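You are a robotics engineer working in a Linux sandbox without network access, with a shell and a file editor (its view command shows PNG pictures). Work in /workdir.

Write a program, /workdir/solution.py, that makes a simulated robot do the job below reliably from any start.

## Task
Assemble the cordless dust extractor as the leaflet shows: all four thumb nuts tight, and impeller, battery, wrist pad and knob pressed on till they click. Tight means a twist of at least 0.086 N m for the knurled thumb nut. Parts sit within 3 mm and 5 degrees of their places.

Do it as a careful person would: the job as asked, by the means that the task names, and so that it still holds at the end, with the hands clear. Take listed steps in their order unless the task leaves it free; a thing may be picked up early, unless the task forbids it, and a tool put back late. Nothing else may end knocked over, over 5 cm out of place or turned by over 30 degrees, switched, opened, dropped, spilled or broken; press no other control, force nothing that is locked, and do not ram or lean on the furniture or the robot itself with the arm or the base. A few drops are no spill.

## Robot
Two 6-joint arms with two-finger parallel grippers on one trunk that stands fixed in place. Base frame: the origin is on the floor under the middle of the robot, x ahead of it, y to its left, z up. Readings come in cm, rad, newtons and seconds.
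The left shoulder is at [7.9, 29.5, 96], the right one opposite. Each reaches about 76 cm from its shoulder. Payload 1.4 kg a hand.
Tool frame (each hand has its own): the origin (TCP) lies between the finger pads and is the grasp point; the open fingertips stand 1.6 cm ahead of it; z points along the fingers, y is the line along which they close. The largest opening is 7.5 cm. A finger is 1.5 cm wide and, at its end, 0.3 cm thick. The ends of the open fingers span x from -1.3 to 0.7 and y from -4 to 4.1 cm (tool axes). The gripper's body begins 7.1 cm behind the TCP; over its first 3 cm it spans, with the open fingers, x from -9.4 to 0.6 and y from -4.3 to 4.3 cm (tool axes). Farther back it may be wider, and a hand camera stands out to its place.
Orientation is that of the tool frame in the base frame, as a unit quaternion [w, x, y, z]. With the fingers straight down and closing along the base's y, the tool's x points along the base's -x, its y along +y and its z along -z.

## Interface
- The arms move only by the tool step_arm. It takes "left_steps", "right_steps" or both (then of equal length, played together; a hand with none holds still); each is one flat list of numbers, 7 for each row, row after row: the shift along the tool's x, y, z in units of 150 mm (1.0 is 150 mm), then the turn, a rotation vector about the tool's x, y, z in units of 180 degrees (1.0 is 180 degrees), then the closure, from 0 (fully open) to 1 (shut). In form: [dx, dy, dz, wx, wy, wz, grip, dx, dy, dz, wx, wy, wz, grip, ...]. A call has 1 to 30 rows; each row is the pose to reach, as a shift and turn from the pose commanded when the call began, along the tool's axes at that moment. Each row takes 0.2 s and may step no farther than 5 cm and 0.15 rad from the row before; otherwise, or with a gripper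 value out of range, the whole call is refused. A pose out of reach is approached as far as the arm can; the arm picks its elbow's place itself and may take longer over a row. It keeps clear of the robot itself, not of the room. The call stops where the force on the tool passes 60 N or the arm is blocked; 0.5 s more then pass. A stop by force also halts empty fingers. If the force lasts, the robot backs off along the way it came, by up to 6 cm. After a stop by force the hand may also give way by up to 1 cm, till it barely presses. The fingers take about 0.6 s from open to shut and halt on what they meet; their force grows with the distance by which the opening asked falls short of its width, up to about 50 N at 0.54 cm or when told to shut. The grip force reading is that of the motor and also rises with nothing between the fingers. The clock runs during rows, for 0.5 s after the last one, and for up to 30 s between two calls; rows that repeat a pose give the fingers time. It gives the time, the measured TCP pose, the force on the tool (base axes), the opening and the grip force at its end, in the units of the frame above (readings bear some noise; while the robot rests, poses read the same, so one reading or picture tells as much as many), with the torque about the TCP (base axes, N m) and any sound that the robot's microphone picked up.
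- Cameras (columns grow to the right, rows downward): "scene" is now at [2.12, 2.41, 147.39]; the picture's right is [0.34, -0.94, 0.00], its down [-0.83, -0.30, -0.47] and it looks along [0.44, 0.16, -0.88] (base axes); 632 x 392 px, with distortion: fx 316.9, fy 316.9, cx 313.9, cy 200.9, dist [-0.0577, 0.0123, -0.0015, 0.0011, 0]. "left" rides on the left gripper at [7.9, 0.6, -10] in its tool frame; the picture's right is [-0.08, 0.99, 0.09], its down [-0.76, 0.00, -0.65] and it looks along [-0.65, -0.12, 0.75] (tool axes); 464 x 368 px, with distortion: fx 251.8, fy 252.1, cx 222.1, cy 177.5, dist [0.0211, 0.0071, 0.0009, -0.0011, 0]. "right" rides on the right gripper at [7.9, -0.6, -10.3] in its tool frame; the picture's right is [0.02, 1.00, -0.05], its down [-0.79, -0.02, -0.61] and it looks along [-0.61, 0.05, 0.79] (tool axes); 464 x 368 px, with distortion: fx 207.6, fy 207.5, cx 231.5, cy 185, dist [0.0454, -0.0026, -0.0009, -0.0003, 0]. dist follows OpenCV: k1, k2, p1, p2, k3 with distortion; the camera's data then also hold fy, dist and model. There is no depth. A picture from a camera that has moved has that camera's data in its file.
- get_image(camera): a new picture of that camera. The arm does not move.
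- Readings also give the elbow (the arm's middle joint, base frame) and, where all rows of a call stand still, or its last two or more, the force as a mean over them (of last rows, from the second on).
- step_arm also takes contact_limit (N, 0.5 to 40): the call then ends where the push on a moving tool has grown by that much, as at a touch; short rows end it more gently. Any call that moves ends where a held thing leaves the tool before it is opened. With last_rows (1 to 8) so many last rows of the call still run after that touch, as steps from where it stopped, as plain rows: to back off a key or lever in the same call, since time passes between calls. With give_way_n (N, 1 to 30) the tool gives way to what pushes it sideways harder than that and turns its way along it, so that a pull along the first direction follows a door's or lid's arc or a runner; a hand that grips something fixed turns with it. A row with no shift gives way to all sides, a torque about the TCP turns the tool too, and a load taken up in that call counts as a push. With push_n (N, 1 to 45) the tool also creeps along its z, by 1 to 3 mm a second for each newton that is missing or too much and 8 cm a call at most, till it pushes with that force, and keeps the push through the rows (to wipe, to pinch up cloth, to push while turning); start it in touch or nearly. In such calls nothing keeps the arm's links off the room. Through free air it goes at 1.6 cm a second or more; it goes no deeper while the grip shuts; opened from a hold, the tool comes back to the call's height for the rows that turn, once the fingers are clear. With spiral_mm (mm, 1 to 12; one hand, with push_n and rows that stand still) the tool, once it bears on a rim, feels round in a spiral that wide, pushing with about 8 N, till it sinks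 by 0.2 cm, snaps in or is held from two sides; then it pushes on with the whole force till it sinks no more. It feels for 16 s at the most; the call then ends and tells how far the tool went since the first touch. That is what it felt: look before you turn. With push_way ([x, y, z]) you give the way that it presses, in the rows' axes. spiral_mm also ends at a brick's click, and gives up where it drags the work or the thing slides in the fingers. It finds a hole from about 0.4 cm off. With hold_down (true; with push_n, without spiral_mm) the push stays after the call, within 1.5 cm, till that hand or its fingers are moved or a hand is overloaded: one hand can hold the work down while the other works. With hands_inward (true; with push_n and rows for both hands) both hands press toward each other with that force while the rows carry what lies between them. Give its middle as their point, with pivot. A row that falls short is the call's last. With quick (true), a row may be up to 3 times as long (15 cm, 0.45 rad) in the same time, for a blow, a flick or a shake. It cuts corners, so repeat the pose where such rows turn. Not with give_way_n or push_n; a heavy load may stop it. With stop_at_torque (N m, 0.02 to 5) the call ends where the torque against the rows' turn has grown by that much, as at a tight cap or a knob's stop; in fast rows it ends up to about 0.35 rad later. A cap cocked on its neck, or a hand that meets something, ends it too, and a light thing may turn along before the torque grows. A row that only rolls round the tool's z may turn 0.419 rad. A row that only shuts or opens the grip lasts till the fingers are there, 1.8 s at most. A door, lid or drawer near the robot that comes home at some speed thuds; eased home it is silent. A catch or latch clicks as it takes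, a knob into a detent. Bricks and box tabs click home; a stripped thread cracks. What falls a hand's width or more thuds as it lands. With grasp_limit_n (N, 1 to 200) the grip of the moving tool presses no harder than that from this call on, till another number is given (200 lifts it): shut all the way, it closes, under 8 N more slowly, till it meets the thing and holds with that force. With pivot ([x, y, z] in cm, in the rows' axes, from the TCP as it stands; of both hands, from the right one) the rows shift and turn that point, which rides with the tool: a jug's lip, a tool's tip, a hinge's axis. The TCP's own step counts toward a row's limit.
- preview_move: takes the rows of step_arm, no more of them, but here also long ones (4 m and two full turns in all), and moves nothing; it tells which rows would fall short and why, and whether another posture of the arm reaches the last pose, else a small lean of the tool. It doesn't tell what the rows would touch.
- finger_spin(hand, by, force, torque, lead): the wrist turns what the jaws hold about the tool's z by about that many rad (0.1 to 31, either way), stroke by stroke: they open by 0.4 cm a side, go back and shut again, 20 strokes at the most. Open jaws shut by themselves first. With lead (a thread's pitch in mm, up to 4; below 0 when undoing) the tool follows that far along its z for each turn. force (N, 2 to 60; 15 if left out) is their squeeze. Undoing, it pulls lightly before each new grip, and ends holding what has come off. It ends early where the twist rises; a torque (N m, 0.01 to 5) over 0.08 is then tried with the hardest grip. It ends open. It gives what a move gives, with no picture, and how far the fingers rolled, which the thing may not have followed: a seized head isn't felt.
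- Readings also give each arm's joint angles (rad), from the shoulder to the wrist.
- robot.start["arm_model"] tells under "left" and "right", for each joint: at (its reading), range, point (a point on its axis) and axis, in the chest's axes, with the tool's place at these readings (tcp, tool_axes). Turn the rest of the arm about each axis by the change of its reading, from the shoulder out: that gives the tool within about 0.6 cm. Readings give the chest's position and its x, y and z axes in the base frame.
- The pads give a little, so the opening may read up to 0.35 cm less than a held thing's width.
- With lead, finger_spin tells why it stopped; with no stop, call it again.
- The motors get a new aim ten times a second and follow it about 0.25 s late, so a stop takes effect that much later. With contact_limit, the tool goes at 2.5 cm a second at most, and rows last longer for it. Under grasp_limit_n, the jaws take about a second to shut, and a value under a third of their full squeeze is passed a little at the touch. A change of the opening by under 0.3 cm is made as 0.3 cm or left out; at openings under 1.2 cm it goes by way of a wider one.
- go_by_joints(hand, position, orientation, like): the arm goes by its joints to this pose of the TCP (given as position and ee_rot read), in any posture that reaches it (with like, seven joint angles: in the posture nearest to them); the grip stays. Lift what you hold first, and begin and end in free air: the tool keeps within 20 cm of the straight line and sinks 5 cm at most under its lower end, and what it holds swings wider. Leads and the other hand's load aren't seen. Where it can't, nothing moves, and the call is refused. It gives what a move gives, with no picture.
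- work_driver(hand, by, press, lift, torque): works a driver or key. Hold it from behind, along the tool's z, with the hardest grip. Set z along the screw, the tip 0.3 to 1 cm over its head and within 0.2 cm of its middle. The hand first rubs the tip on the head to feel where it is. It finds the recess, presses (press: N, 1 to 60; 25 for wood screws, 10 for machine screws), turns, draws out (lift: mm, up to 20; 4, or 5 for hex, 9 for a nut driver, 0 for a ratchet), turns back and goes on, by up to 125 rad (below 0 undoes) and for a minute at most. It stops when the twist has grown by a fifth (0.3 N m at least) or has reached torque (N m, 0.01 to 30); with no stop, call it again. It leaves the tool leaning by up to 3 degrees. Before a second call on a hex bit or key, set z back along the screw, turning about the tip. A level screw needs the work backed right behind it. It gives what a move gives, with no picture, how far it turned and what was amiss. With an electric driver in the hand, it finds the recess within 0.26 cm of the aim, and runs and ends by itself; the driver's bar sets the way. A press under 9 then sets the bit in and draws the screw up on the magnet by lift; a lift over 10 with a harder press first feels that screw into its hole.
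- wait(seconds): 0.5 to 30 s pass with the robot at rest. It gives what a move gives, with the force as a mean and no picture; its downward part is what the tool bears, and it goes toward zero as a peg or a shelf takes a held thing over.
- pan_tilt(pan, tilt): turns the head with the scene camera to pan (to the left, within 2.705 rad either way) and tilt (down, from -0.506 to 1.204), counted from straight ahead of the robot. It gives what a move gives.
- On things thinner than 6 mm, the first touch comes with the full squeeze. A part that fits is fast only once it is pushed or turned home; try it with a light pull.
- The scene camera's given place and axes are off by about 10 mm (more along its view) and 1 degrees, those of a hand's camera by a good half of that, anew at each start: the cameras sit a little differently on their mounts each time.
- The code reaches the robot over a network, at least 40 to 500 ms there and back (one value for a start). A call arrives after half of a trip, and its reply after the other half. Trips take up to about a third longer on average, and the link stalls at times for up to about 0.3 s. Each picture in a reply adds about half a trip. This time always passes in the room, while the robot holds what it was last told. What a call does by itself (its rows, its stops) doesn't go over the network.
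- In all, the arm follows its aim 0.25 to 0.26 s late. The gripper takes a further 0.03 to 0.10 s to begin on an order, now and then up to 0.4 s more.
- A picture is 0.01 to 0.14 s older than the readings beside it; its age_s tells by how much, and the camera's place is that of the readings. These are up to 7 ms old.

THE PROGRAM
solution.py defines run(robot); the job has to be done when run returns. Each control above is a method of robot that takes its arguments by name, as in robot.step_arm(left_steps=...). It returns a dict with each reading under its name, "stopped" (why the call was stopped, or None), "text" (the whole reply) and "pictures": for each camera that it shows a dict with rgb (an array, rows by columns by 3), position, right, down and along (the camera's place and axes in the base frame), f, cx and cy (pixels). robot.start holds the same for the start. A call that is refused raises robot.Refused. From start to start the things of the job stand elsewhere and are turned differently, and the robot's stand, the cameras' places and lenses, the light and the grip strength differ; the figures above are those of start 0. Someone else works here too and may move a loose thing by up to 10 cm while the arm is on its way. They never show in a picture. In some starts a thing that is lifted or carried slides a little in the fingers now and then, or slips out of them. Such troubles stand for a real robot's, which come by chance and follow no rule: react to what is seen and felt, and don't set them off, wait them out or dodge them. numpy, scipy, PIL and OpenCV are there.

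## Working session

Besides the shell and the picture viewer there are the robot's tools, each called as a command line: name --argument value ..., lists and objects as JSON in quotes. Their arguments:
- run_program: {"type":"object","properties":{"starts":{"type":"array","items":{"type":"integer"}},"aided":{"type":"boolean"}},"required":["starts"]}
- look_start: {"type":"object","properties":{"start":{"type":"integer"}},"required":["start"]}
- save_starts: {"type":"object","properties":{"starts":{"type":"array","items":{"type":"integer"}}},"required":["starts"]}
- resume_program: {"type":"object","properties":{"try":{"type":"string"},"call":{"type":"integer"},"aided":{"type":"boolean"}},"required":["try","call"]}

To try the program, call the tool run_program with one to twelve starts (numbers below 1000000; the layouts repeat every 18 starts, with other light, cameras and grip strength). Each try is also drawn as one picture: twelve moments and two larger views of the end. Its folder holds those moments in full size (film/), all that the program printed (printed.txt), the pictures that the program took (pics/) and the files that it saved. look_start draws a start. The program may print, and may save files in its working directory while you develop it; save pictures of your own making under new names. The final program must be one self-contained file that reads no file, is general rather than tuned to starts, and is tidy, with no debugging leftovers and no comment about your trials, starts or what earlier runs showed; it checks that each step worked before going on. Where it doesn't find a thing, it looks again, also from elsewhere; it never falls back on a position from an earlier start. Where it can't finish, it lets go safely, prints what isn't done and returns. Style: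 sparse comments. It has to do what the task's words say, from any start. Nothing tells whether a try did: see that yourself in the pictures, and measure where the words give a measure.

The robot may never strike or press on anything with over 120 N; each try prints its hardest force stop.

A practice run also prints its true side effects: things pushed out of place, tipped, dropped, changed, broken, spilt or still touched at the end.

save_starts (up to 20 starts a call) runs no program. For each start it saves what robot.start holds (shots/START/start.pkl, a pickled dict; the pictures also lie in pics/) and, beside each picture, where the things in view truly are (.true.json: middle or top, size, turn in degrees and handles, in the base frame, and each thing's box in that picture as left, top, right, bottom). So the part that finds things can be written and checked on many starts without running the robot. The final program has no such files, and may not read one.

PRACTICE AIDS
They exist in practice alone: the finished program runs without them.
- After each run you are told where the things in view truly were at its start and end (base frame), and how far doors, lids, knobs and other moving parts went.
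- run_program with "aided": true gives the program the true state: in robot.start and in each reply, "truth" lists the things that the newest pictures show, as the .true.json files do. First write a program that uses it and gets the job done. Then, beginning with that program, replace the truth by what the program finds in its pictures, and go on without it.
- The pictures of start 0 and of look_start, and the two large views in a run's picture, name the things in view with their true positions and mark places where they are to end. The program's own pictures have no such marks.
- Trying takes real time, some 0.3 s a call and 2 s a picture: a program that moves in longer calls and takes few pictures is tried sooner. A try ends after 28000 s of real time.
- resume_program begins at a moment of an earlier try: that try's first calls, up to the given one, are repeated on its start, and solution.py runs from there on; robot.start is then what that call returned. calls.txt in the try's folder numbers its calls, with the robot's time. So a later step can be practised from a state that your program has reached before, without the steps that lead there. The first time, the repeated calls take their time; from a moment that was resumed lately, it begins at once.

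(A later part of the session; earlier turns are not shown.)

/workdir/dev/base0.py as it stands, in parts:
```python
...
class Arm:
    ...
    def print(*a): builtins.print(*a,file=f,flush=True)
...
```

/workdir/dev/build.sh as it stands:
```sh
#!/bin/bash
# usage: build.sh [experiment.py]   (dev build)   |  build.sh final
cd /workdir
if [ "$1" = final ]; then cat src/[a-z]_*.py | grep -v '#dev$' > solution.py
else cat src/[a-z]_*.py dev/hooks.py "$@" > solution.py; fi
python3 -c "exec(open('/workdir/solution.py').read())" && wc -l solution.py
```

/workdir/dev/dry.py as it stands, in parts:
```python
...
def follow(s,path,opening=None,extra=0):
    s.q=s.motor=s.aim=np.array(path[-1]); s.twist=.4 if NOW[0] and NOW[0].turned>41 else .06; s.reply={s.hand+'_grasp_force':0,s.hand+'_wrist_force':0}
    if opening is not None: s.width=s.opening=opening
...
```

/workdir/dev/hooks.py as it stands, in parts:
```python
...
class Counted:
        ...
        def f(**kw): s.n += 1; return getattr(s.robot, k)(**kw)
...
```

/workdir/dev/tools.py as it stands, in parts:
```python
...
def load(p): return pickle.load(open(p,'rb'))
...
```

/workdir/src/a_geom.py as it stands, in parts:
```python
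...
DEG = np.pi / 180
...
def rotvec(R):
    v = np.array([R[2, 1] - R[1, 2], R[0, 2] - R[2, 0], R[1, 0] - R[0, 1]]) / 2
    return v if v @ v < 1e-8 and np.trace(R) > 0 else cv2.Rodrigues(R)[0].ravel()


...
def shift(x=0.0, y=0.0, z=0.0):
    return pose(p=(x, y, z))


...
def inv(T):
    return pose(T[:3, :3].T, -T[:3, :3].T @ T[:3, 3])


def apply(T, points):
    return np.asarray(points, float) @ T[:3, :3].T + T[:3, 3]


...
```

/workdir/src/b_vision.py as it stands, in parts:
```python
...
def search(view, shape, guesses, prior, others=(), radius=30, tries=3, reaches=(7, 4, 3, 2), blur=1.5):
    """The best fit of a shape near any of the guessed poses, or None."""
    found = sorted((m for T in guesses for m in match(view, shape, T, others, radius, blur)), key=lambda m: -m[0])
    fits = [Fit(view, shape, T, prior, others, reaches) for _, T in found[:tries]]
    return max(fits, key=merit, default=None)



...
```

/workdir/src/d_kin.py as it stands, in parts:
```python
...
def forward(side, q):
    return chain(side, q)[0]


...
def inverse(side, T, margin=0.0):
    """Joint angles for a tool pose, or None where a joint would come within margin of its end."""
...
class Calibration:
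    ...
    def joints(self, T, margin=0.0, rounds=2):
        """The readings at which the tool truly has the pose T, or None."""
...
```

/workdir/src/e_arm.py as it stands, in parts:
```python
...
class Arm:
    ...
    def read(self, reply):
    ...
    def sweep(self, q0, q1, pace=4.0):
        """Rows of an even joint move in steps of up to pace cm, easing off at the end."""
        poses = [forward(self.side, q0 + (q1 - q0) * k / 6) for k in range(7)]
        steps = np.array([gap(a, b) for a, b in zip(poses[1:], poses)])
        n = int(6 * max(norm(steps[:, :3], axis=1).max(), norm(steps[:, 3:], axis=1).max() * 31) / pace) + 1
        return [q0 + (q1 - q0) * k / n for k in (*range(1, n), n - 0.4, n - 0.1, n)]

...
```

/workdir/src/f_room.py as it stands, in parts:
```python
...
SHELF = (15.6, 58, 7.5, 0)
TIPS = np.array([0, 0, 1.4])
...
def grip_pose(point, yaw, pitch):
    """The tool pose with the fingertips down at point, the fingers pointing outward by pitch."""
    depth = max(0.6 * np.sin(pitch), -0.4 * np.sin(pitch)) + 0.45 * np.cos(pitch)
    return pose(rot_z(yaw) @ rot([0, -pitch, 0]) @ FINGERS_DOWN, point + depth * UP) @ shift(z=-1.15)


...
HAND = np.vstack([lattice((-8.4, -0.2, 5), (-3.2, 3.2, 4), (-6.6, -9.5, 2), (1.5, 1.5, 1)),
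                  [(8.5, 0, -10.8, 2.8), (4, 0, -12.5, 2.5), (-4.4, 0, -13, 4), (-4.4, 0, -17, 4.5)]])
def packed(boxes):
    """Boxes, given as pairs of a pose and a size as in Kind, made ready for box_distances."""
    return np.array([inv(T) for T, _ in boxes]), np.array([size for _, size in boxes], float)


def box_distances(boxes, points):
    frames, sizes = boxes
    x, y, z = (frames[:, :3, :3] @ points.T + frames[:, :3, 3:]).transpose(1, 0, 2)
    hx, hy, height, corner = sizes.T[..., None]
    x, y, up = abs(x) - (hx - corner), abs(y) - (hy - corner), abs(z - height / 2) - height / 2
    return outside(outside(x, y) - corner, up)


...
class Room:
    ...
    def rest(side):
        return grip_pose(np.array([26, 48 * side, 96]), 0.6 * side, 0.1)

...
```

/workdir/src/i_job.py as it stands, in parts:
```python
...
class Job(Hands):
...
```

View /workdir/v/a.png

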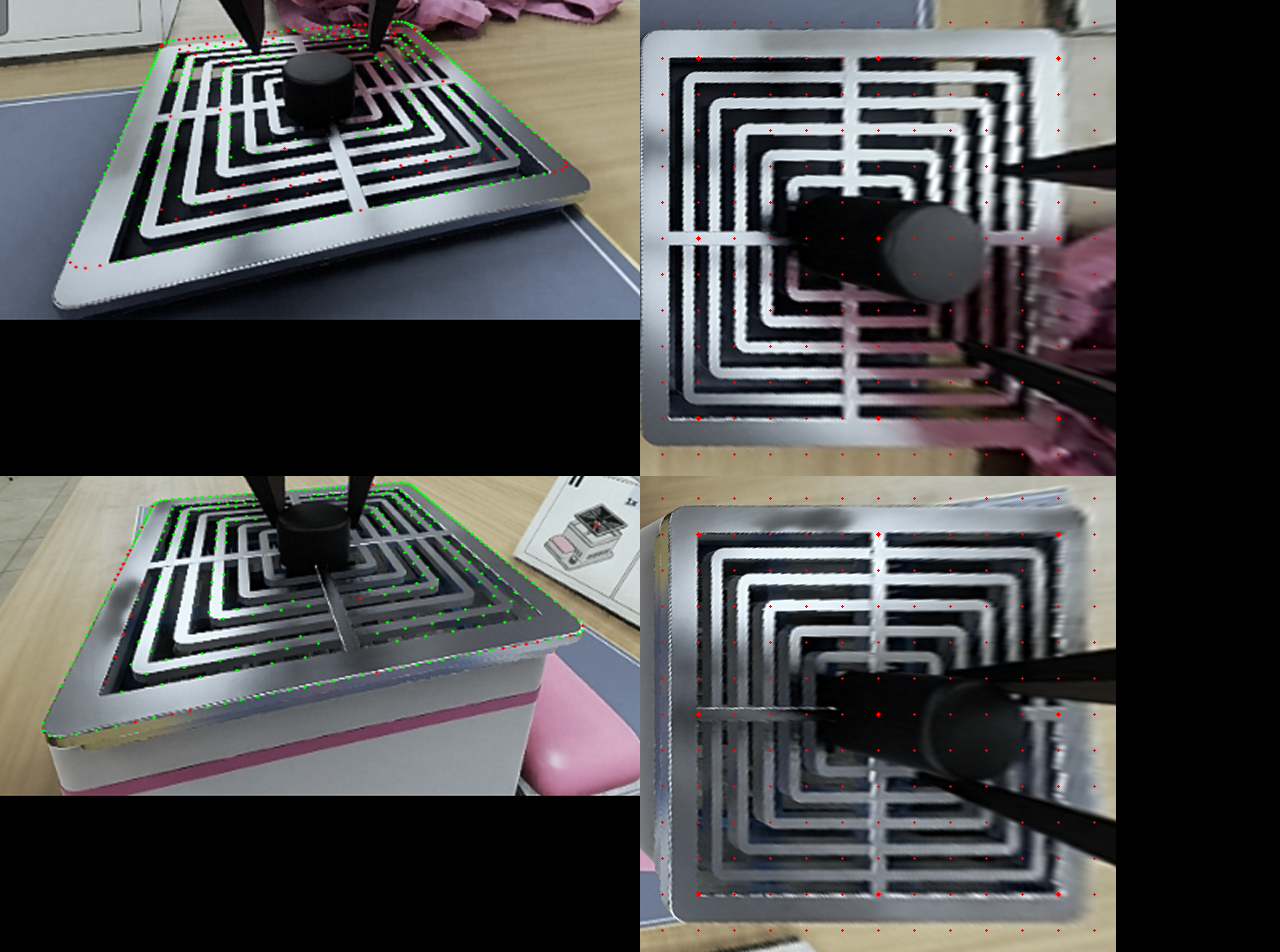

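```bash
cd /workdir && cat > dev/e6.py <<'E'
def run(robot):
    H=Job(robot); out=[]
    for arm in H.arms: arm.follow(arm.sweep(arm.q, arm.cal.joints(H.rest(arm.side))))
    arm=H.arms[1]; arm.follow(arm.sweep(arm.q,inverse(-1,grip_pose(np.array([36,-25,90.]),0,0))))
    o=inv(forward(-1,arm.aim))
    def rows(Ts): return [float(x) for T in Ts for x in (*(o@T)[:3,3]/15,*rotvec((o@T)[:3,:3])/np.pi,.7)]
    for y,z,yaw,p in itertools.product((-29,-14,5,20),(74.3,),(-120,-90,-60,-30,0,30,60,90,120,150),(-30,-15,0,20)):
        Ts=[grip_pose(np.array([x,y,z]),yaw*DEG,p*DEG) for x in (32,*np.arange(28,13.9,-.5))]
        ok=[inverse(-1,T,0.02) is not None for T in Ts]; Ts=[T for T,k in zip(Ts,ok) if k]
        if len(Ts)<4: continue
        try: r=robot.preview_move(right_steps=rows(Ts))
        except robot.Refused as e: r={'text':'REF '+str(e)}
        out.append((y,z,yaw,p,Ts,r['text']))
    pickle.dump(out,open('prev.pkl','wb'))
E
dev/build.sh dev/e6.py
```

```text
2135 solution.py
```

run_program --starts '[9]' --aided true

```text
start 9: the program ran to its end; ended at 38 s after 112 calls; force stops 0; side effects: none; picture: runs/020_start9/film.png
truly, at the start (base frame, cm): extractor chassis middle [39.8, 0.8, 78.0], turned -94.0 degrees; rubber damper middle [29.7, 40.1, 75.6], turned 137.0 degrees; rubber damper middle [32.4, 29.0, 75.6], turned -86.0 degrees; rubber damper middle [26.5, -5.2, 75.6], turned -4.0 degrees; rubber damper middle [28.1, 18.0, 75.6], turned -101.0 degrees; fan frame middle [47.3, 18.0, 76.3], turned 81.0 degrees; extractor hood middle [48.2, 33.3, 79.3], turned -165.0 degrees; pleated filter middle [43.3, -15.2, 76.2], turned -143.0 degrees; top grille middle [43.7, -31.7, 76.1], turned 92.0 degrees; fan impeller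 middle [36.3, 13.5, 76.6], turned 148.0 degrees; knurled thumb nut middle [22.4, 5.3, 75.0], turned 90.0 degrees; knurled thumb nut middle [23.7, -34.8, 75.7], turned -64.0 degrees; knurled thumb nut middle [30.6, -19.1, 75.7], turned 55.0 degrees; battery pack middle [22.5, 37.4, 75.1], turned 59.0 degrees; wrist pad middle [30.4, -26.3, 76.8], turned -7.0 degrees; speed knob middle [33.3, -11.4, 75.8], turned -69.0 degrees
truly, at the end (base frame, cm): extractor chassis middle [39.8, 0.8, 78.0], turned -94.0 degrees; rubber damper middle [29.7, 40.1, 75.6], turned 137.0 degrees; rubber damper middle [32.4, 29.0, 75.6], turned -86.0 degrees; rubber damper middle [26.5, -5.2, 75.6], turned -4.0 degrees; rubber damper middle [28.1, 18.0, 75.6], turned -101.0 degrees; fan frame middle [47.3, 18.0, 76.3], turned 81.0 degrees; extractor hood middle [48.2, 33.3, 79.3], turned -165.0 degrees; pleated filter middle [43.3, -15.2, 76.2], turned -143.0 degrees; top grille middle [43.7, -31.7, 76.1], turned 92.0 degrees; fan impeller middle [36.3, 13.5, 76.6], turned 148.0 degrees; knurled thumb nut middle [22.4, 5.3, 75.0], turned 90.0 degrees; knurled thumb nut middle [23.7, -34.8, 75.7], turned -64.0 degrees; knurled thumb nut middle [30.6, -19.1, 75.7], turned 55.0 degrees; battery pack middle [22.5, 37.4, 75.1], turned 59.0 degrees; wrist pad middle [30.4, -26.3, 76.8], turned -7.0 degrees; speed knob middle [33.3, -11.4, 75.8], turned -69.0 degrees
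```

```bash
cd /workdir && python3 - <<'E'
exec(open('/workdir/dev/tools.py').read())
P=load(glob.glob('runs/020*/prev.pkl')[0]); print(len(P))
for p in P[10:100:22]: print(p[:4],len(p[4]),p[5][:600])
E
```

```text
109
(-29, 74.3, -60, 20) 23 right hand would fall short: row 9, 10, 11, 12, 13, 14, 15, 16, 17, 18, 19, 20, 21, 22, 23 (row 9: the arm would meet the robot's body; short by 0.7 cm and 0.0 rad; no clear posture reaches the last pose from here)
(-29, 74.3, 120, -15) 28 right hand would fall short: row 4, 5, 6, 7, 8, 9, 10, 11, 12, 13, 14, 15, 16, 17, 18, 19, 20, 21, 22, 23, 24, 25, 26, 27, 28 (row 4: the arm would meet the robot's body; short by 0.4 cm and 0.0 rad; no clear posture reaches the last pose from here)
(-14, 74.3, 60, 0) 30 right hand would fall short: row 15, 16, 17, 18, 19, 20, 21, 22, 23, 24, 25, 26, 27, 28, 29, 30 (row 15: the arm would meet the robot's body; short by 0.6 cm and 0.0 rad; no clear posture reaches the last pose from here)
(5, 74.3, 0, -15) 30 right hand would fall short: row 27, 28, 29, 30 (row 27: the arm would meet the robot's body; short by 0.4 cm and 0.0 rad; no clear posture reaches the last pose from here; it does with the tool turned by [0.0, 0.524, 0.0] rad about the base axes)
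(20, 74.3, -30, -15) 25 right hand would fall short: row 17, 18, 19, 20, 21, 22, 23, 24, 25 (row 17: the arm would meet the robot's body; short by 0.6 cm and 0.0 rad; no clear posture reaches the last pose from here)
```

```bash
cd /workdir && cat > /tmp/sc.py <<'E'
exec(open('/workdir/dev/tools.py').read())
import re
P=load(glob.glob('runs/020*/prev.pkl')[0]); D=[]
for y,z,yaw,p,Ts,t in P:
    m=re.search(r"\(row (\d+): the arm would meet the robot's body; short by ([\d.]+)",t)
    if m and int(m[1])>1: T=Ts[int(m[1])-1]; D.append((y,yaw,p,shift(x=.25)@T,True))
    else: D.append((y,yaw,p,Ts[-1],False if 'short' not in t else None))
if __name__=='__main__':
  shelf=packed([(shift(z=78.5),SHELF)])
  for y in(-29,-14,5,20):
    for p in(-30,-15,0,20):
        s=''
        for yy,yaw,pp,T,hit in D:
            if (yy,pp)==(y,p):
                d=box_distances(shelf,apply(T,HAND[:,:3]))[0]-HAND[:,3]; s+=' %d:%s%.1f(%.1f%s)'%(yaw,{True:'',False:'<',None:'?'}[hit],apply(T,TIPS)[0],d.min(),'c' if d.argmin()==40 else '')
        print(y,p,s)
E
python3 /tmp/sc.py
```

```text
-29 -30  -120:25.8(-0.4) -90:22.2(2.0) -60:20.2(2.4) -30:17.1(0.7c) 0:14.1(0.7c) 30:17.1(0.7c) 60:20.2(2.4) 90:22.2(2.0) 120:25.8(-0.4)
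-29 -15  -120:26.8(1.4) -90:22.2(2.0) -60:20.7(0.9c) -30:18.2(-0.2c) 0:15.7(-0.2c) 30:18.2(-0.2c) 60:21.2(1.2c) 90:22.2(2.0) 120:27.3(1.9)
-29 0  -120:26.2(2.2) -90:22.2(2.0) -60:21.8(-0.8c) -30:19.8(-2.1c) 0:20.2(-2.1c) 30:19.8(-2.1c) 60:21.8(-0.8c) 90:22.2(2.0) 120:26.2(2.2)
-29 20  -90:22.2(2.0) -60:24.8(0.3c) -30:28.3(-0.6c) 0:28.3(-2.2c) 30:28.3(-0.6c) 60:23.3(-1.2c) 90:22.2(2.0)
-14 -30  -90:22.2(2.0) -60:20.2(2.4) -30:17.1(0.7c) 0:14.1(0.7c) 30:17.1(0.7c) 60:20.2(2.4) 90:22.2(2.0) 120:25.8(-0.4) 150:28.4(-1.7)
-14 -15  -90:22.2(2.0) -60:20.7(0.9c) -30:18.2(-0.2c) 0:15.7(-0.2c) 30:18.2(-0.2c) 60:21.2(1.2c) 90:22.2(2.0) 120:27.3(1.9) 150:28.3(0.1)
-14 0  -60:21.8(-0.8c) -30:19.8(-2.1c) 0:16.8(-2.1c) 30:19.8(-2.1c) 60:21.8(-0.8c) 90:22.2(2.0) 120:26.2(2.2) 150:27.2(1.3)
-14 20  -60:24.8(0.3c) -30:28.3(-0.6c) 0:28.3(-2.2c) 30:28.3(-0.6c) 60:23.3(-1.2c) 90:22.2(2.0) 120:24.7(2.3) 150:24.7(1.5)
5 -30  -60:20.2(2.4) -30:17.1(0.7c) 0:14.1(0.7c) 30:17.1(0.7c) 120:25.8(-0.4) 150:28.4(-1.7)
5 -15  -60:20.7(0.9c) -30:18.2(-0.2c) 0:15.7(-0.2c) 30:18.2(-0.2c) 60:21.2(1.2c) 90:22.2(2.0) 120:27.3(1.9) 150:28.3(0.1)
5 0  -60:<24.5(1.9c) -30:19.8(-2.1c) 0:16.8(-2.1c) 30:19.8(-2.1c) 60:21.8(-0.8c) 90:22.2(2.0) 120:26.2(2.2) 150:27.2(1.3)
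5 20  -30:28.3(-0.6c) 0:28.3(-2.2c) 30:28.3(-0.6c) 60:23.3(-1.2c) 90:22.2(2.0) 120:24.7(2.3) 150:24.7(1.5)
20 -30  -30:17.1(0.7c)
20 -15  -30:18.2(-0.2c)
20 0  -30:19.8(-2.1c) 0:18.2(-2.1c) 150:?14.0(-5.0)
20 20  -30:?14.1(-5.5c) 0:?14.1(-5.5c) 30:28.3(-0.6c) 60:23.3(-1.2c) 90:22.2(2.0) 120:24.7(2.3) 150:24.7(1.5)
```

```bash
cd /workdir && cat > dev/e6.py <<'E'
def run(robot):
    H=Job(robot); out=[]
    for arm in H.arms: arm.follow(arm.sweep(arm.q, arm.cal.joints(H.rest(arm.side))))
    arm=H.arms[1]; arm.follow(arm.sweep(arm.q,inverse(-1,grip_pose(np.array([36,-25,90.]),0,0))),2.5)
    o=inv(forward(-1,arm.aim))
    def rows(Ts): return [float(x) for T in Ts for x in (*(o@T)[:3,3]/15,*rotvec((o@T)[:3,:3])/np.pi,.667)]
    def scan(key,Ts):
        Ts=[T for T in Ts if inverse(-1,T,0.02) is not None]
        if len(Ts)<4: return
        try: r=robot.preview_move(right_steps=rows(Ts))
        except robot.Refused as e: r={'text':'REF '+str(e)}
        out.append((*key,Ts,r['text']))
    for y,yaw,p in itertools.product((-29,-10),(-90,-45,-20,0,20,45,70,90,120,150),(-30,-20,-10,0,10,20,35)):
        scan((y,74.3,yaw,p),[grip_pose(np.array([x,y,74.3]),yaw*DEG,p*DEG) for x in (35,*np.arange(28,13.9,-.5)+(5*(p>5)+3*(yaw>100 and p<5)))])
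    for yaw,p in itertools.product((0,45,90),(-15,0,10,20,35)):
        scan((99,0,yaw,p),[grip_pose(np.array([20+p/8,-5,z]),yaw*DEG,p*DEG) for z in (90,*np.arange(84,69.9,-.5))])
    pickle.dump(out,open('prev.pkl','wb'))
E
dev/build.sh dev/e6.py
```

```text
2138 solution.py
```

run_program --starts '[9]' --aided true

```text
start 9: the program ran to its end; ended at 46 s after 144 calls; force stops 0; side effects: none; picture: runs/021_start9/film.png
truly, at the start (base frame, cm): extractor chassis middle [39.8, 0.8, 78.0], turned -94.0 degrees; rubber damper middle [29.7, 40.1, 75.6], turned 137.0 degrees; rubber damper middle [32.4, 29.0, 75.6], turned -86.0 degrees; rubber damper middle [26.5, -5.2, 75.6], turned -4.0 degrees; rubber damper middle [28.1, 18.0, 75.6], turned -101.0 degrees; fan frame middle [47.3, 18.0, 76.3], turned 81.0 degrees; extractor hood middle [48.2, 33.3, 79.3], turned -165.0 degrees; pleated filter middle [43.3, -15.2, 76.2], turned -143.0 degrees; top grille middle [43.7, -31.7, 76.1], turned 92.0 degrees; fan impeller middle [36.3, 13.5, 76.6], turned 148.0 degrees; knurled thumb nut middle [22.4, 5.3, 75.0], turned 90.0 degrees; knurled thumb nut middle [23.7, -34.8, 75.7], turned -64.0 degrees; knurled thumb nut middle [30.6, -19.1, 75.7], turned 55.0 degrees; battery pack middle [22.5, 37.4, 75.1], turned 59.0 degrees; wrist pad middle [30.4, -26.3, 76.8], turned -7.0 degrees; speed knob middle [33.3, -11.4, 75.8], turned -69.0 degrees
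truly, at the end (base frame, cm): extractor chassis middle [39.8, 0.8, 78.0], turned -94.0 degrees; rubber damper middle [29.7, 40.1, 75.6], turned 137.0 degrees; rubber damper middle [32.4, 29.0, 75.6], turned -86.0 degrees; rubber damper middle [26.5, -5.2, 75.6], turned -4.0 degrees; rubber damper middle [28.1, 18.0, 75.6], turned -101.0 degrees; fan frame middle [47.3, 18.0, 76.3], turned 81.0 degrees; extractor hood middle [48.2, 33.3, 79.3], turned -165.0 degrees; pleated filter middle [43.3, -15.2, 76.2], turned -143.0 degrees; top grille middle [43.7, -31.7, 76.1], turned 92.0 degrees; fan impeller middle [36.3, 13.5, 76.6], turned 148.0 degrees; knurled thumb nut middle [22.4, 5.3, 75.0], turned 90.0 degrees; knurled thumb nut middle [23.7, -34.8, 75.7], turned -64.0 degrees; knurled thumb nut middle [30.6, -19.1, 75.7], turned 55.0 degrees; battery pack middle [22.5, 37.4, 75.1], turned 59.0 degrees; wrist pad middle [30.4, -26.3, 76.8], turned -7.0 degrees; speed knob middle [33.3, -11.4, 75.8], turned -69.0 degrees
```

```bash
cd /workdir && sed -i 's/020/021/; s/for y in(-29,-14,5,20)/for y in(-29,-10,99)/; s/for p in(-30,-15,0,20)/for p in sorted({d[2] for d in D if d[0]==y})/; s/shift(x=.25)@T/(shift(x=.25) if y<99 else shift(z=.25))@T/; s/apply(T,TIPS)\[0\]/apply(T,TIPS)[2*(y==99)]/' /tmp/sc.py && python3 /tmp/sc.py
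```

```text
-29 -30  -90:20.2(-0.0) -45:16.7(0.2) -20:15.1(0.7c) 0:14.1(0.7c) 20:15.1(0.7c) 45:16.7(0.2) 70:18.7(0.0) 90:20.2(-0.0) 120:25.8(-0.4)
-29 -20  -90:20.2(-0.0) -45:17.7(0.2c) -20:16.2(0.2c) 0:15.2(0.2c) 20:16.2(0.2c) 45:17.7(0.2c) 70:19.2(0.1) 90:20.2(-0.0) 120:25.8(0.1)
-29 -10  -90:20.2(-0.0) -45:18.2(-0.7c) -20:17.2(-0.7c) 0:17.2(-0.7c) 20:17.2(-0.7c) 45:18.2(-0.7c) 70:19.7(0.1c) 90:20.2(-0.0) 120:24.8(-0.2)
-29 0  -90:20.2(-0.0) -45:19.2(-2.1c) -20:19.8(-2.1c) 0:20.2(-2.1c) 20:19.8(-2.1c) 45:19.2(-2.1c) 70:19.8(-1.4c) 90:20.2(-0.0) 120:24.2(0.2)
-29 10  -90:20.2(-0.0) -45:25.8(-0.0c) -20:27.3(-1.0c) 0:27.8(-1.1c) 20:27.3(-1.0c) 45:24.3(-1.5c) 70:20.3(-1.7c) 90:20.2(-0.0) 120:23.2(-0.1)
-29 20  -90:20.2(-0.0) -45:27.8(0.8c) -20:29.8(0.0c) 0:30.3(-0.2c) 20:29.3(-0.5c) 45:26.3(-0.7c) 70:20.8(-1.8c) 90:20.2(-0.0)
-29 35  -90:<24.5(4.2) -45:28.9(0.6c) -20:31.9(0.4c) 0:32.4(0.0c) 20:31.4(-0.1c) 45:27.9(-0.4c) 70:21.8(-1.4c) 90:20.2(-0.0)
-10 -30  -90:<23.0(2.7) -45:16.7(0.2) -20:15.1(0.7c) 0:14.1(0.7c) 20:15.1(0.7c) 45:16.7(0.2) 70:18.7(0.0) 90:20.2(-0.0) 120:25.8(-0.4) 150:29.4(-1.0)
-10 -20  -90:<27.0(6.7) -45:17.7(0.2c) -20:16.2(0.2c) 0:15.2(0.2c) 20:16.2(0.2c) 45:17.7(0.2c) 70:19.2(0.1) 90:20.2(-0.0) 120:25.3(-0.4) 150:28.3(-0.4)
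-10 -10  -45:18.2(-0.7c) -20:17.2(-0.7c) 0:16.2(-0.7c) 20:17.2(-0.7c) 45:18.2(-0.7c) 70:19.7(0.1c) 90:20.2(-0.0) 120:24.8(-0.2) 150:27.3(-0.2)
-10 0  -45:19.2(-2.1c) -20:17.8(-2.1c) 0:16.8(-2.1c) 20:18.2(-2.1c) 45:19.2(-2.1c) 70:19.8(-1.4c) 90:20.2(-0.0) 120:24.2(0.2) 150:26.2(0.3)
-10 10  -45:25.8(-0.0c) -20:27.3(-1.0c) 0:27.8(-1.1c) 20:27.3(-1.0c) 45:24.3(-1.5c) 70:20.3(-1.7c) 90:20.2(-0.0) 120:23.2(-0.1) 150:24.7(0.1)
-10 20  -45:27.3(0.3c) -20:29.8(0.0c) 0:30.3(-0.2c) 20:29.3(-0.5c) 45:26.3(-0.7c) 70:20.8(-1.8c) 90:20.2(-0.0) 120:22.7(0.3) 150:23.7(0.5)
-10 35  -45:28.9(0.6c) -20:31.9(0.4c) 0:32.4(0.0c) 20:31.4(-0.1c) 45:27.4(-0.9c) 70:21.8(-1.4c) 90:20.2(-0.0) 120:21.2(0.2) 150:21.1(0.4)
99 -15  0:72.0(-2.8c) 45:80.0(1.0) 90:84.5(2.6)
99 0  0:74.0(-2.6c) 45:74.0(-2.6c) 90:79.0(0.0)
99 10  0:75.6(-2.7c) 45:75.6(-2.7c) 90:<70.3(1.0)
99 20  0:77.6(-2.6c) 45:77.6(-2.6c) 90:<70.4(2.2)
99 35  0:81.3(-2.4c) 45:81.3(-2.4c) 90:<70.5(4.1)
```

```bash
cd /workdir && wc -l src/*.py dev/full.py dev/hooks.py && cat dev/build.sh && cat src/a_geom.py src/b_vision.py
```

```text
   100 src/a_geom.py
   287 src/b_vision.py
   203 src/c_parts.py
   148 src/d_kin.py
   200 src/e_arm.py
   167 src/f_room.py
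   292 src/g_eyes.py
   315 src/h_hands.py
   341 src/i_job.py
    14 src/z_main.py
    22 dev/full.py
    54 dev/hooks.py
  2143 total
#!/bin/bash
# usage: build.sh [experiment.py]   (dev build)   |  build.sh final
cd /workdir
if [ "$1" = final ]; then cat src/[a-z]_*.py | grep -v '#dev$' > solution.py
else cat src/[a-z]_*.py dev/hooks.py "$@" > solution.py; fi
python3 -c "exec(open('/workdir/solution.py').read())" && wc -l solution.py
"""Assembles the cordless dust extractor. Lengths are in cm, poses are 4x4 matrices."""
import contextlib
import copy
import dataclasses
import functools
import itertools

import cv2
import numpy as np
from scipy.spatial import ConvexHull

DEG = np.pi / 180
UP = np.array([0.0, 0.0, 1.0])
norm = np.linalg.norm


# ---------------------------------------------------------------- geometry

def rot(vector):
    return cv2.Rodrigues(np.asarray(vector, float))[0]


def rotvec(R):
    v = np.array([R[2, 1] - R[1, 2], R[0, 2] - R[2, 0], R[1, 0] - R[0, 1]]) / 2
    return v if v @ v < 1e-8 and np.trace(R) > 0 else cv2.Rodrigues(R)[0].ravel()


def rot_z(angle):
    return rot([0, 0, angle])


def pose(R=None, p=(0, 0, 0)):
    T = np.eye(4)
    if R is not None:
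        T[:3, :3] = R
    T[:3, 3] = p
    return T


def shift(x=0.0, y=0.0, z=0.0):
    return pose(p=(x, y, z))


def spin(angle):
    return pose(rot_z(angle))


def inv(T):
    return pose(T[:3, :3].T, -T[:3, :3].T @ T[:3, 3])


def apply(T, points):
    return np.asarray(points, float) @ T[:3, :3].T + T[:3, 3]


def nudge(T, step):
    """T shifted by step[:3] and turned about its own origin by step[3:], in the outer axes."""
    return pose(rot(step[3:]) @ T[:3, :3], T[:3, 3] + step[:3])


def gap(A, B):
    """The step that nudges B onto A."""
    return np.concatenate([A[:3, 3] - B[:3, 3], rotvec(A[:3, :3] @ B[:3, :3].T)])


def yaw_of(T):
    return np.arctan2(T[1, 0] - T[0, 1], T[0, 0] + T[1, 1])


def tilt_of(T):
    return np.arccos(np.clip(T[2, 2], -1, 1))


def wrap(angle, period=2 * np.pi):
    return (angle + period / 2) % period - period / 2


def unit(v):
    return v / (norm(v, axis=-1, keepdims=True) + 1e-12)


def off_line(point, a, b):
    return norm(np.cross(point - a, unit(b - a)))


def from_quaternion(q):
    v = np.asarray(q[1:], float)
    return rot(unit(v) * 2 * np.arctan2(norm(v), q[0]))


def to_quaternion(R):
    v = rotvec(R)
    return [float(x) for x in (np.cos(norm(v) / 2), *(unit(v) * np.sin(norm(v) / 2)))]


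def spread(xy, z, tilt, yaw):
    """Information matrix of a pose from its standard deviations (cm, degrees)."""
    return np.diag(np.array([xy, xy, z, tilt * DEG, tilt * DEG, yaw * DEG]) ** -2.0)


# ---------------------------------------------------------------- shapes and outline fitting

# For each paint: the mix of R, G and B that is higher inside its outline than outside.
PAINTS = {
    "dark": (-.33, -.33, -.33), "light": (.33, .33, .33), "orange": (1, -1.1, 0), "brass": (.65, 0, -1.1),
    "teal": (-1, .7, .3), "blue": (-.6, -.4, 1), "sky": (-.7, 0, 1), "pink": (.8, -1.2, .4), "paper": (.2, -.3, -.6),
    "white": (0, .25, .75), "mirror": (0, 0, 0), "plain": (0, 0, 0),
}
PAINT_NAMES = list(PAINTS)
PAINT_MIX = np.array(list(PAINTS.values()), float)
MIRROR = PAINT_NAMES.index("mirror")


class Solid:
    """A convex piece of a thing. A marking hides nothing; keep picks the edge points to follow."""

    def __init__(self, corners, paint="plain", marking=False, keep=None, step=0.2):
        corners = np.asarray(corners, float)
        self.paint = PAINT_NAMES.index(paint)
        self.marking = marking
        hull = ConvexHull(corners)
        self.planes = np.unique(hull.equations.round(5), axis=0)
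        self.centre = corners.mean(0)
        self.radius = norm(corners - self.centre, axis=1).max()
        edges = []
        for i, (face, neighbours) in enumerate(zip(hull.simplices, hull.neighbors)):
            for k, j in enumerate(neighbours):
                one, other = hull.equations[i, :3], hull.equations[j, :3]
                if j > i and one @ other < 0.9999:
                    a, b = corners[np.delete(face, k)]
                    n = max(1, round(norm(b - a) / step)) if norm(b - a) > 0.03 else 0
                    edges += [(a + (b - a) * (m + 0.5) / n, unit(b - a), one, other) for m in range(n)]
        self.edges = np.array(edges)
        if paint == "plain":
            self.edges = self.edges[:0]
        elif keep is not None:
            self.edges = self.edges[keep(*self.edges[:, 0].T)]

    def moved(self, T):
        other = copy.copy(self)
        other.centre, other.planes = apply(T, self.centre), self.planes @ inv(T)
        other.edges = self.edges @ T[:3, :3].T + np.outer([1, 0, 0, 0], T[:3, 3])
        return other

    def hit(self, eye, rays):
        """How far along each unit ray from eye this solid begins (inf where it is missed)."""
        reach = np.full(len(rays), np.inf)
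        to_centre = self.centre - eye
        near = to_centre @ to_centre - (rays @ to_centre) ** 2 < self.radius ** 2
        if near.any():
            slope = rays[near] @ self.planes[:, :3].T + 1e-12
            t = -(self.planes[:, :3] @ eye + self.planes[:, 3]) / slope
            enter, leave = np.where(slope < 0, t, 0).max(1), np.where(slope > 0, t, np.inf).min(1)
            reach[near] = np.where(enter < leave, enter, np.inf)
        return reach


def ring(radius, z, at=(0, 0), n=32):
    a = np.arange(n) * 2 * np.pi / n
    return np.c_[at[0] + radius * np.cos(a), at[1] + radius * np.sin(a), np.full(n, z)]


def oblong(hx, hy, z, at=(0, 0), corner=0.0):
    a = np.linspace(0, np.pi / 2, 5 if corner else 1)
    quarter = np.c_[hx - corner + corner * np.cos(a), hy - corner + corner * np.sin(a)]
    xy = np.vstack([quarter * s for s in itertools.product((1, -1), repeat=2)]) + at
    return np.c_[xy, np.full(len(xy), z)]


def turned(profile, paint, n=32, **more):
    return Solid(np.vstack([ring(radius, z, n=n) for radius, z in profile]), paint, **more)


def rounded(profile, paint, **more):
    return Solid(np.vstack([oblong(hx, hy, z, corner=corner) for hx, hy, corner, z in profile]), paint, **more)


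def spot(radius, z, paint, at=(0, 0), n=16, **more):
    return drum(radius, z - 0.01, z, paint, at, n, marking=True, **more)


def patch(hx, hy, z, paint, at=(0, 0), corner=0.0, **more):
    return block(hx, hy, z - 0.01, z, paint, at, corner, marking=True, **more)


def drum(radius, z0, z1, paint="plain", at=(0, 0), n=32, **more):
    return Solid(np.vstack([ring(radius, z0, at, n), ring(radius, z1, at, n)]), paint, **more)


def block(hx, hy, z0, z1, paint="plain", at=(0, 0), corner=0.0, **more):
    return Solid(np.vstack([oblong(hx, hy, z0, at, corner), oblong(hx, hy, z1, at, corner)]), paint, **more)


class View:
    """A picture with its lens; T is the pose of the camera in the frame that things are given in."""

    def __init__(self, picture):
        self.rgb = np.asarray(picture["rgb"], np.float32)
        self.focal = np.array([picture["f"], picture.get("fy", picture["f"])])
        self.middle = np.array([picture["cx"], picture["cy"]])
        self.dist = np.asarray(picture.get("dist", np.zeros(5)), float)
        u, _, vt = np.linalg.svd(np.c_[picture["right"], picture["down"], picture["along"]])
        self.given = pose(u @ vt, picture["position"])
        self.T = self.given
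        self.slopes, self.fingers = {}, ([], np.eye(4))
        self.size = np.array(self.rgb.shape[1::-1])

    def project(self, points):
        c = (np.asarray(points, float) - self.T[:3, 3]) @ self.T[:3, :3]
        depth = np.maximum(c[..., 2], 1e-3)
        x, y = np.clip(c[..., 0] / depth, -2, 2), np.clip(c[..., 1] / depth, -2, 2)
        k1, k2, p1, p2, k3 = self.dist
        r2 = np.minimum(x * x + y * y, 2.6)
        k = 1 + r2 * (k1 + r2 * (k2 + r2 * k3))
        bent = np.stack([x * k + 2 * p1 * x * y + p2 * (r2 + 2 * x * x),
                         y * k + p1 * (r2 + 2 * y * y) + 2 * p2 * x * y], -1)
        return bent * self.focal + self.middle

    def rays(self, pixels):
        flat = ((np.asarray(pixels, float) - self.middle) / self.focal).reshape(-1, 1, 2)
        xy = cv2.undistortPoints(flat, np.eye(3), self.dist)[:, 0]
        return unit(np.c_[xy, np.ones(len(xy))]) @ self.T[:3, :3].T

    def on_level(self, pixels, z):
        rays = self.rays(pixels)
        return self.T[:3, 3] + rays * ((z - self.T[2, 3]) / np.minimum(rays[:, 2:], -1e-3))

    def inside(self, pixels, margin=3):
        return ((pixels > margin) & (pixels < self.size - 1 - margin)).all(-1)

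    def sample(self, pixels, image=None):
        grid = np.asarray(pixels, np.float32)
        return cv2.remap(self.rgb if image is None else image, grid, None, cv2.INTER_CUBIC,
                         borderMode=cv2.BORDER_REPLICATE)


def first_hit(eye, rays, bodies):
    """Distance to, and paint of, the nearest solid of bodies (pairs of shape and pose) on each ray."""
    reach, paint = np.full(len(rays), np.inf), np.full(len(rays), -1)
    for shape, T in bodies:
        local_eye, local_rays = (eye - T[:3, 3]) @ T[:3, :3], rays @ T[:3, :3]
        for solid in shape:
            if not solid.marking:
                t = solid.hit(local_eye, local_rays)
                paint[t < reach] = solid.paint
                reach = np.minimum(reach, t)
    return reach, paint


def outline(view, shape, T, others=()):
    """The visible outline of a shape: its own points, their outward pixel normals and their paints."""
    eye = apply(inv(T), view.T[:3, 3])
    rows = []
    for solid in shape:
        p, along, one, other = solid.edges.transpose(1, 0, 2)
        sight = p - eye
        rim = (one * sight).sum(1) * (other * sight).sum(1) < 0
        out = unit(np.cross(along[rim], sight[rim]))
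        out *= np.sign((out * (p[rim] - solid.centre)).sum(1))[:, None]
        rows.append(np.c_[p[rim], along[rim], out, np.tile([solid.paint, solid.marking], (rim.sum(), 1))])
    rows = np.vstack(rows)
    rows = rows[view.inside(view.project(apply(T, rows[:, :3])), 5)]
    p, along, out, paint, marking = rows[:, :3], rows[:, 3:6], rows[:, 6:9], rows[:, 9].astype(int), rows[:, 10] > 0
    depth = norm(p - eye, axis=1)
    pixel = (depth / view.focal[0])[:, None]
    seen = np.ones(len(p), bool)
    glaring = [solid for solid in shape if solid.paint == MIRROR]
    for offset, bodies in ((2.0, [(shape, T), *others]), (0.1, [(shape, T)]), (-2.0, [(glaring, T), *others])):
        reach, behind = first_hit(view.T[:3, 3], unit(p + offset * pixel * out - eye) @ T[:3, :3].T, bodies)
        seen &= reach > depth - 0.1 - 3 * abs(offset) * pixel[:, 0]
        if offset > 0:
            seen &= (behind != paint) | marking
    p, along, out = p[seen], along[seen], out[seen]
    at = view.project(apply(T, p))
    tangent = unit(view.project(apply(T, p + 0.01 * along)) - at)
    normal = tangent[:, ::-1] * [1, -1]
    normal *= np.sign((normal * (view.project(apply(T, p + 0.01 * out)) - at)).sum(1))[:, None]
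    return p, normal, paint[seen]


def edge_strength(view, at, normal, paint, steps):
    """How much each step along each normal looks like the edge of that paint (grey levels a pixel)."""
    line = at[:, None] + normal[:, None] * np.r_[steps[0] - 0.5, steps, steps[-1] + 0.5][:, None]
    side = (normal[:, ::-1] * [0.8, -0.8])[:, None]
    colour = (view.sample(line - side) + view.sample(line) + view.sample(line + side)) / 3
    fall = colour[:, :-2] - colour[:, 2:]
    strength = np.einsum("nsc,nc->ns", fall, PAINT_MIX[paint])
    strength[paint == MIRROR] = norm(fall[paint == MIRROR], axis=2) / 2
    return strength


def find_edges(view, at, normal, paint, reach):
    steps = np.arange(-reach - 1, reach + 1.01, 0.5)
    strength = edge_strength(view, at, normal, paint, steps)
    a, b, c = strength[:, :-2], strength[:, 1:-1], strength[:, 2:]
    merit = np.sqrt(np.maximum(b, 0)) * (b >= a) * (b > c) * np.exp(-0.5 * (steps[1:-1] / reach) ** 2)
    n, k = np.arange(len(at)), merit.argmax(1)
    a, b, c = a[n, k], b[n, k], c[n, k]
    offset = steps[k + 1] + 0.25 * np.clip((a - c) / np.minimum(a - 2 * b + c, -1e-6), -1, 1)
    return offset, np.clip((b - 2) / 8, 0, 1) * (merit[n, k] > 0)


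class Fit:
    """A shape's pose T from its outline in a view. info weighs it; share is the part of the outline found."""

    def __init__(self, view, shape, T, prior, others=(), reaches=(8, 5, 3, 2), mean=None):
        mean = T if mean is None else mean
        self.T, self.info, self.share, self.count, self.eye = T, np.zeros((6, 6)), 0.0, 0, view.T[:3, 3]
        for reach in reaches:
            p, normal, paint = outline(view, shape, T, others)
            if len(p) < 8:
                return
            at = view.project(apply(T, p))
            offset, trust = find_edges(view, at, normal, paint, reach)
            goal = (at * normal).sum(1) + offset
            for width in (1.0, 0.5, 0.3, 0.25):
                world = apply(T, p)
                now = (view.project(world) * normal).sum(1)
                slope = (((view.project(world + 1e-3 * np.eye(3)[:, None]) * normal).sum(2) - now) / 1e-3).T
                J = np.c_[slope, np.cross(world - T[:3, 3], slope)]
                miss = goal - now
                weight = trust / (1 + (miss / (width * reach)) ** 2) ** 2 / (0.3 * reach) ** 2
                info = J.T @ (J * weight[:, None])
                T = nudge(T, np.linalg.solve(info + prior, J.T @ (weight * miss) + prior @ gap(mean, T)))
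        found = (abs(miss) < 0.9) & (trust > 0.2)
        self.T, self.info, self.share, self.count = T, info, found.mean(), found.sum()
        self.points, self.normal, self.miss, self.trust = p, normal, miss, trust  #dev


def slopes(view, paint, blur):
    """Picture of the direction in which a paint fades, as complex numbers of length up to 1."""
    if (paint, blur) not in view.slopes:
        level = cv2.GaussianBlur(view.rgb @ PAINT_MIX[paint].astype(np.float32), (0, 0), blur)
        g = -(cv2.Sobel(level, -1, 1, 0) + 1j * cv2.Sobel(level, -1, 0, 1)) / 8
        view.slopes[paint, blur] = np.pad(g / (abs(g) + 4 / blur), 100)
    return view.slopes[paint, blur]


def match(view, shape, T, others, radius, blur=1.5, peaks=3):
    """Slides the outline over the picture by up to radius pixels; gives the best (score, pose) pairs."""
    p, normal, paint = outline(view, shape, T, others)
    if len(p) < 8:
        return []
    pick = np.linspace(0, len(p) - 1, min(len(p), 140)).astype(int)
    at = view.project(apply(T, p[pick])).round().astype(int) + 100
    r = int(min(radius, 99))
    score = np.zeros((2 * r + 1, 2 * r + 1), np.float32)
    for (u, v), n, k in zip(at, normal[pick], paint[pick]):
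        g = slopes(view, 0 if k == MIRROR else k, blur)[v - r:v + r + 1, u - r:u + r + 1]
        agree = g.real * np.float32(n[0]) + g.imag * np.float32(n[1])
        score += agree * (agree if k == MIRROR else np.maximum(agree, 0))
    score /= len(pick)
    middle = apply(T, p.mean(0))
    pixel, distance = view.project(middle), norm(middle - view.T[:3, 3])
    found = []
    for _ in range(peaks):
        v, u = np.unravel_index(score.argmax(), score.shape)
        moved = view.T[:3, 3] + view.rays(pixel + [u - r, v - r])[0] * distance
        found.append((float(score[v, u]), shift(*(moved - middle)) @ T))
        score[max(v - 4, 0):v + 5, max(u - 4, 0):u + 5] = 0
    return found


def merit(fit):
    return fit.share * fit.count ** 0.3


def search(view, shape, guesses, prior, others=(), radius=30, tries=3, reaches=(7, 4, 3, 2), blur=1.5):
    """The best fit of a shape near any of the guessed poses, or None."""
    found = sorted((m for T in guesses for m in match(view, shape, T, others, radius, blur)), key=lambda m: -m[0])
    fits = [Fit(view, shape, T, prior, others, reaches) for _, T in found[:tries]]
    return max(fits, key=merit, default=None)



def refine(view, shape, fit, prior, others=(), mean=None):
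    """Shakes a fit out of a wrong set of edges, by trying it nearer, farther and tilted."""
    mean = fit.T if mean is None else mean
    ray = unit(fit.T[:3, 3] - fit.eye)
    shakes = [np.r_[ray * depth, unit(np.cross(ray, UP)) * tilt] for depth, tilt in lattice((-0.5, 0.5, 3), (-0.035, 0.035, 3))]
    while fit.share < 0.93:
        best = max((Fit(view, shape, nudge(fit.T, shake), prior, others, (4, 3, 2, 2), mean) for shake in shakes), key=merit)
        if merit(best) < 1.02 * merit(fit):
            break
        fit = best
    return fit
```

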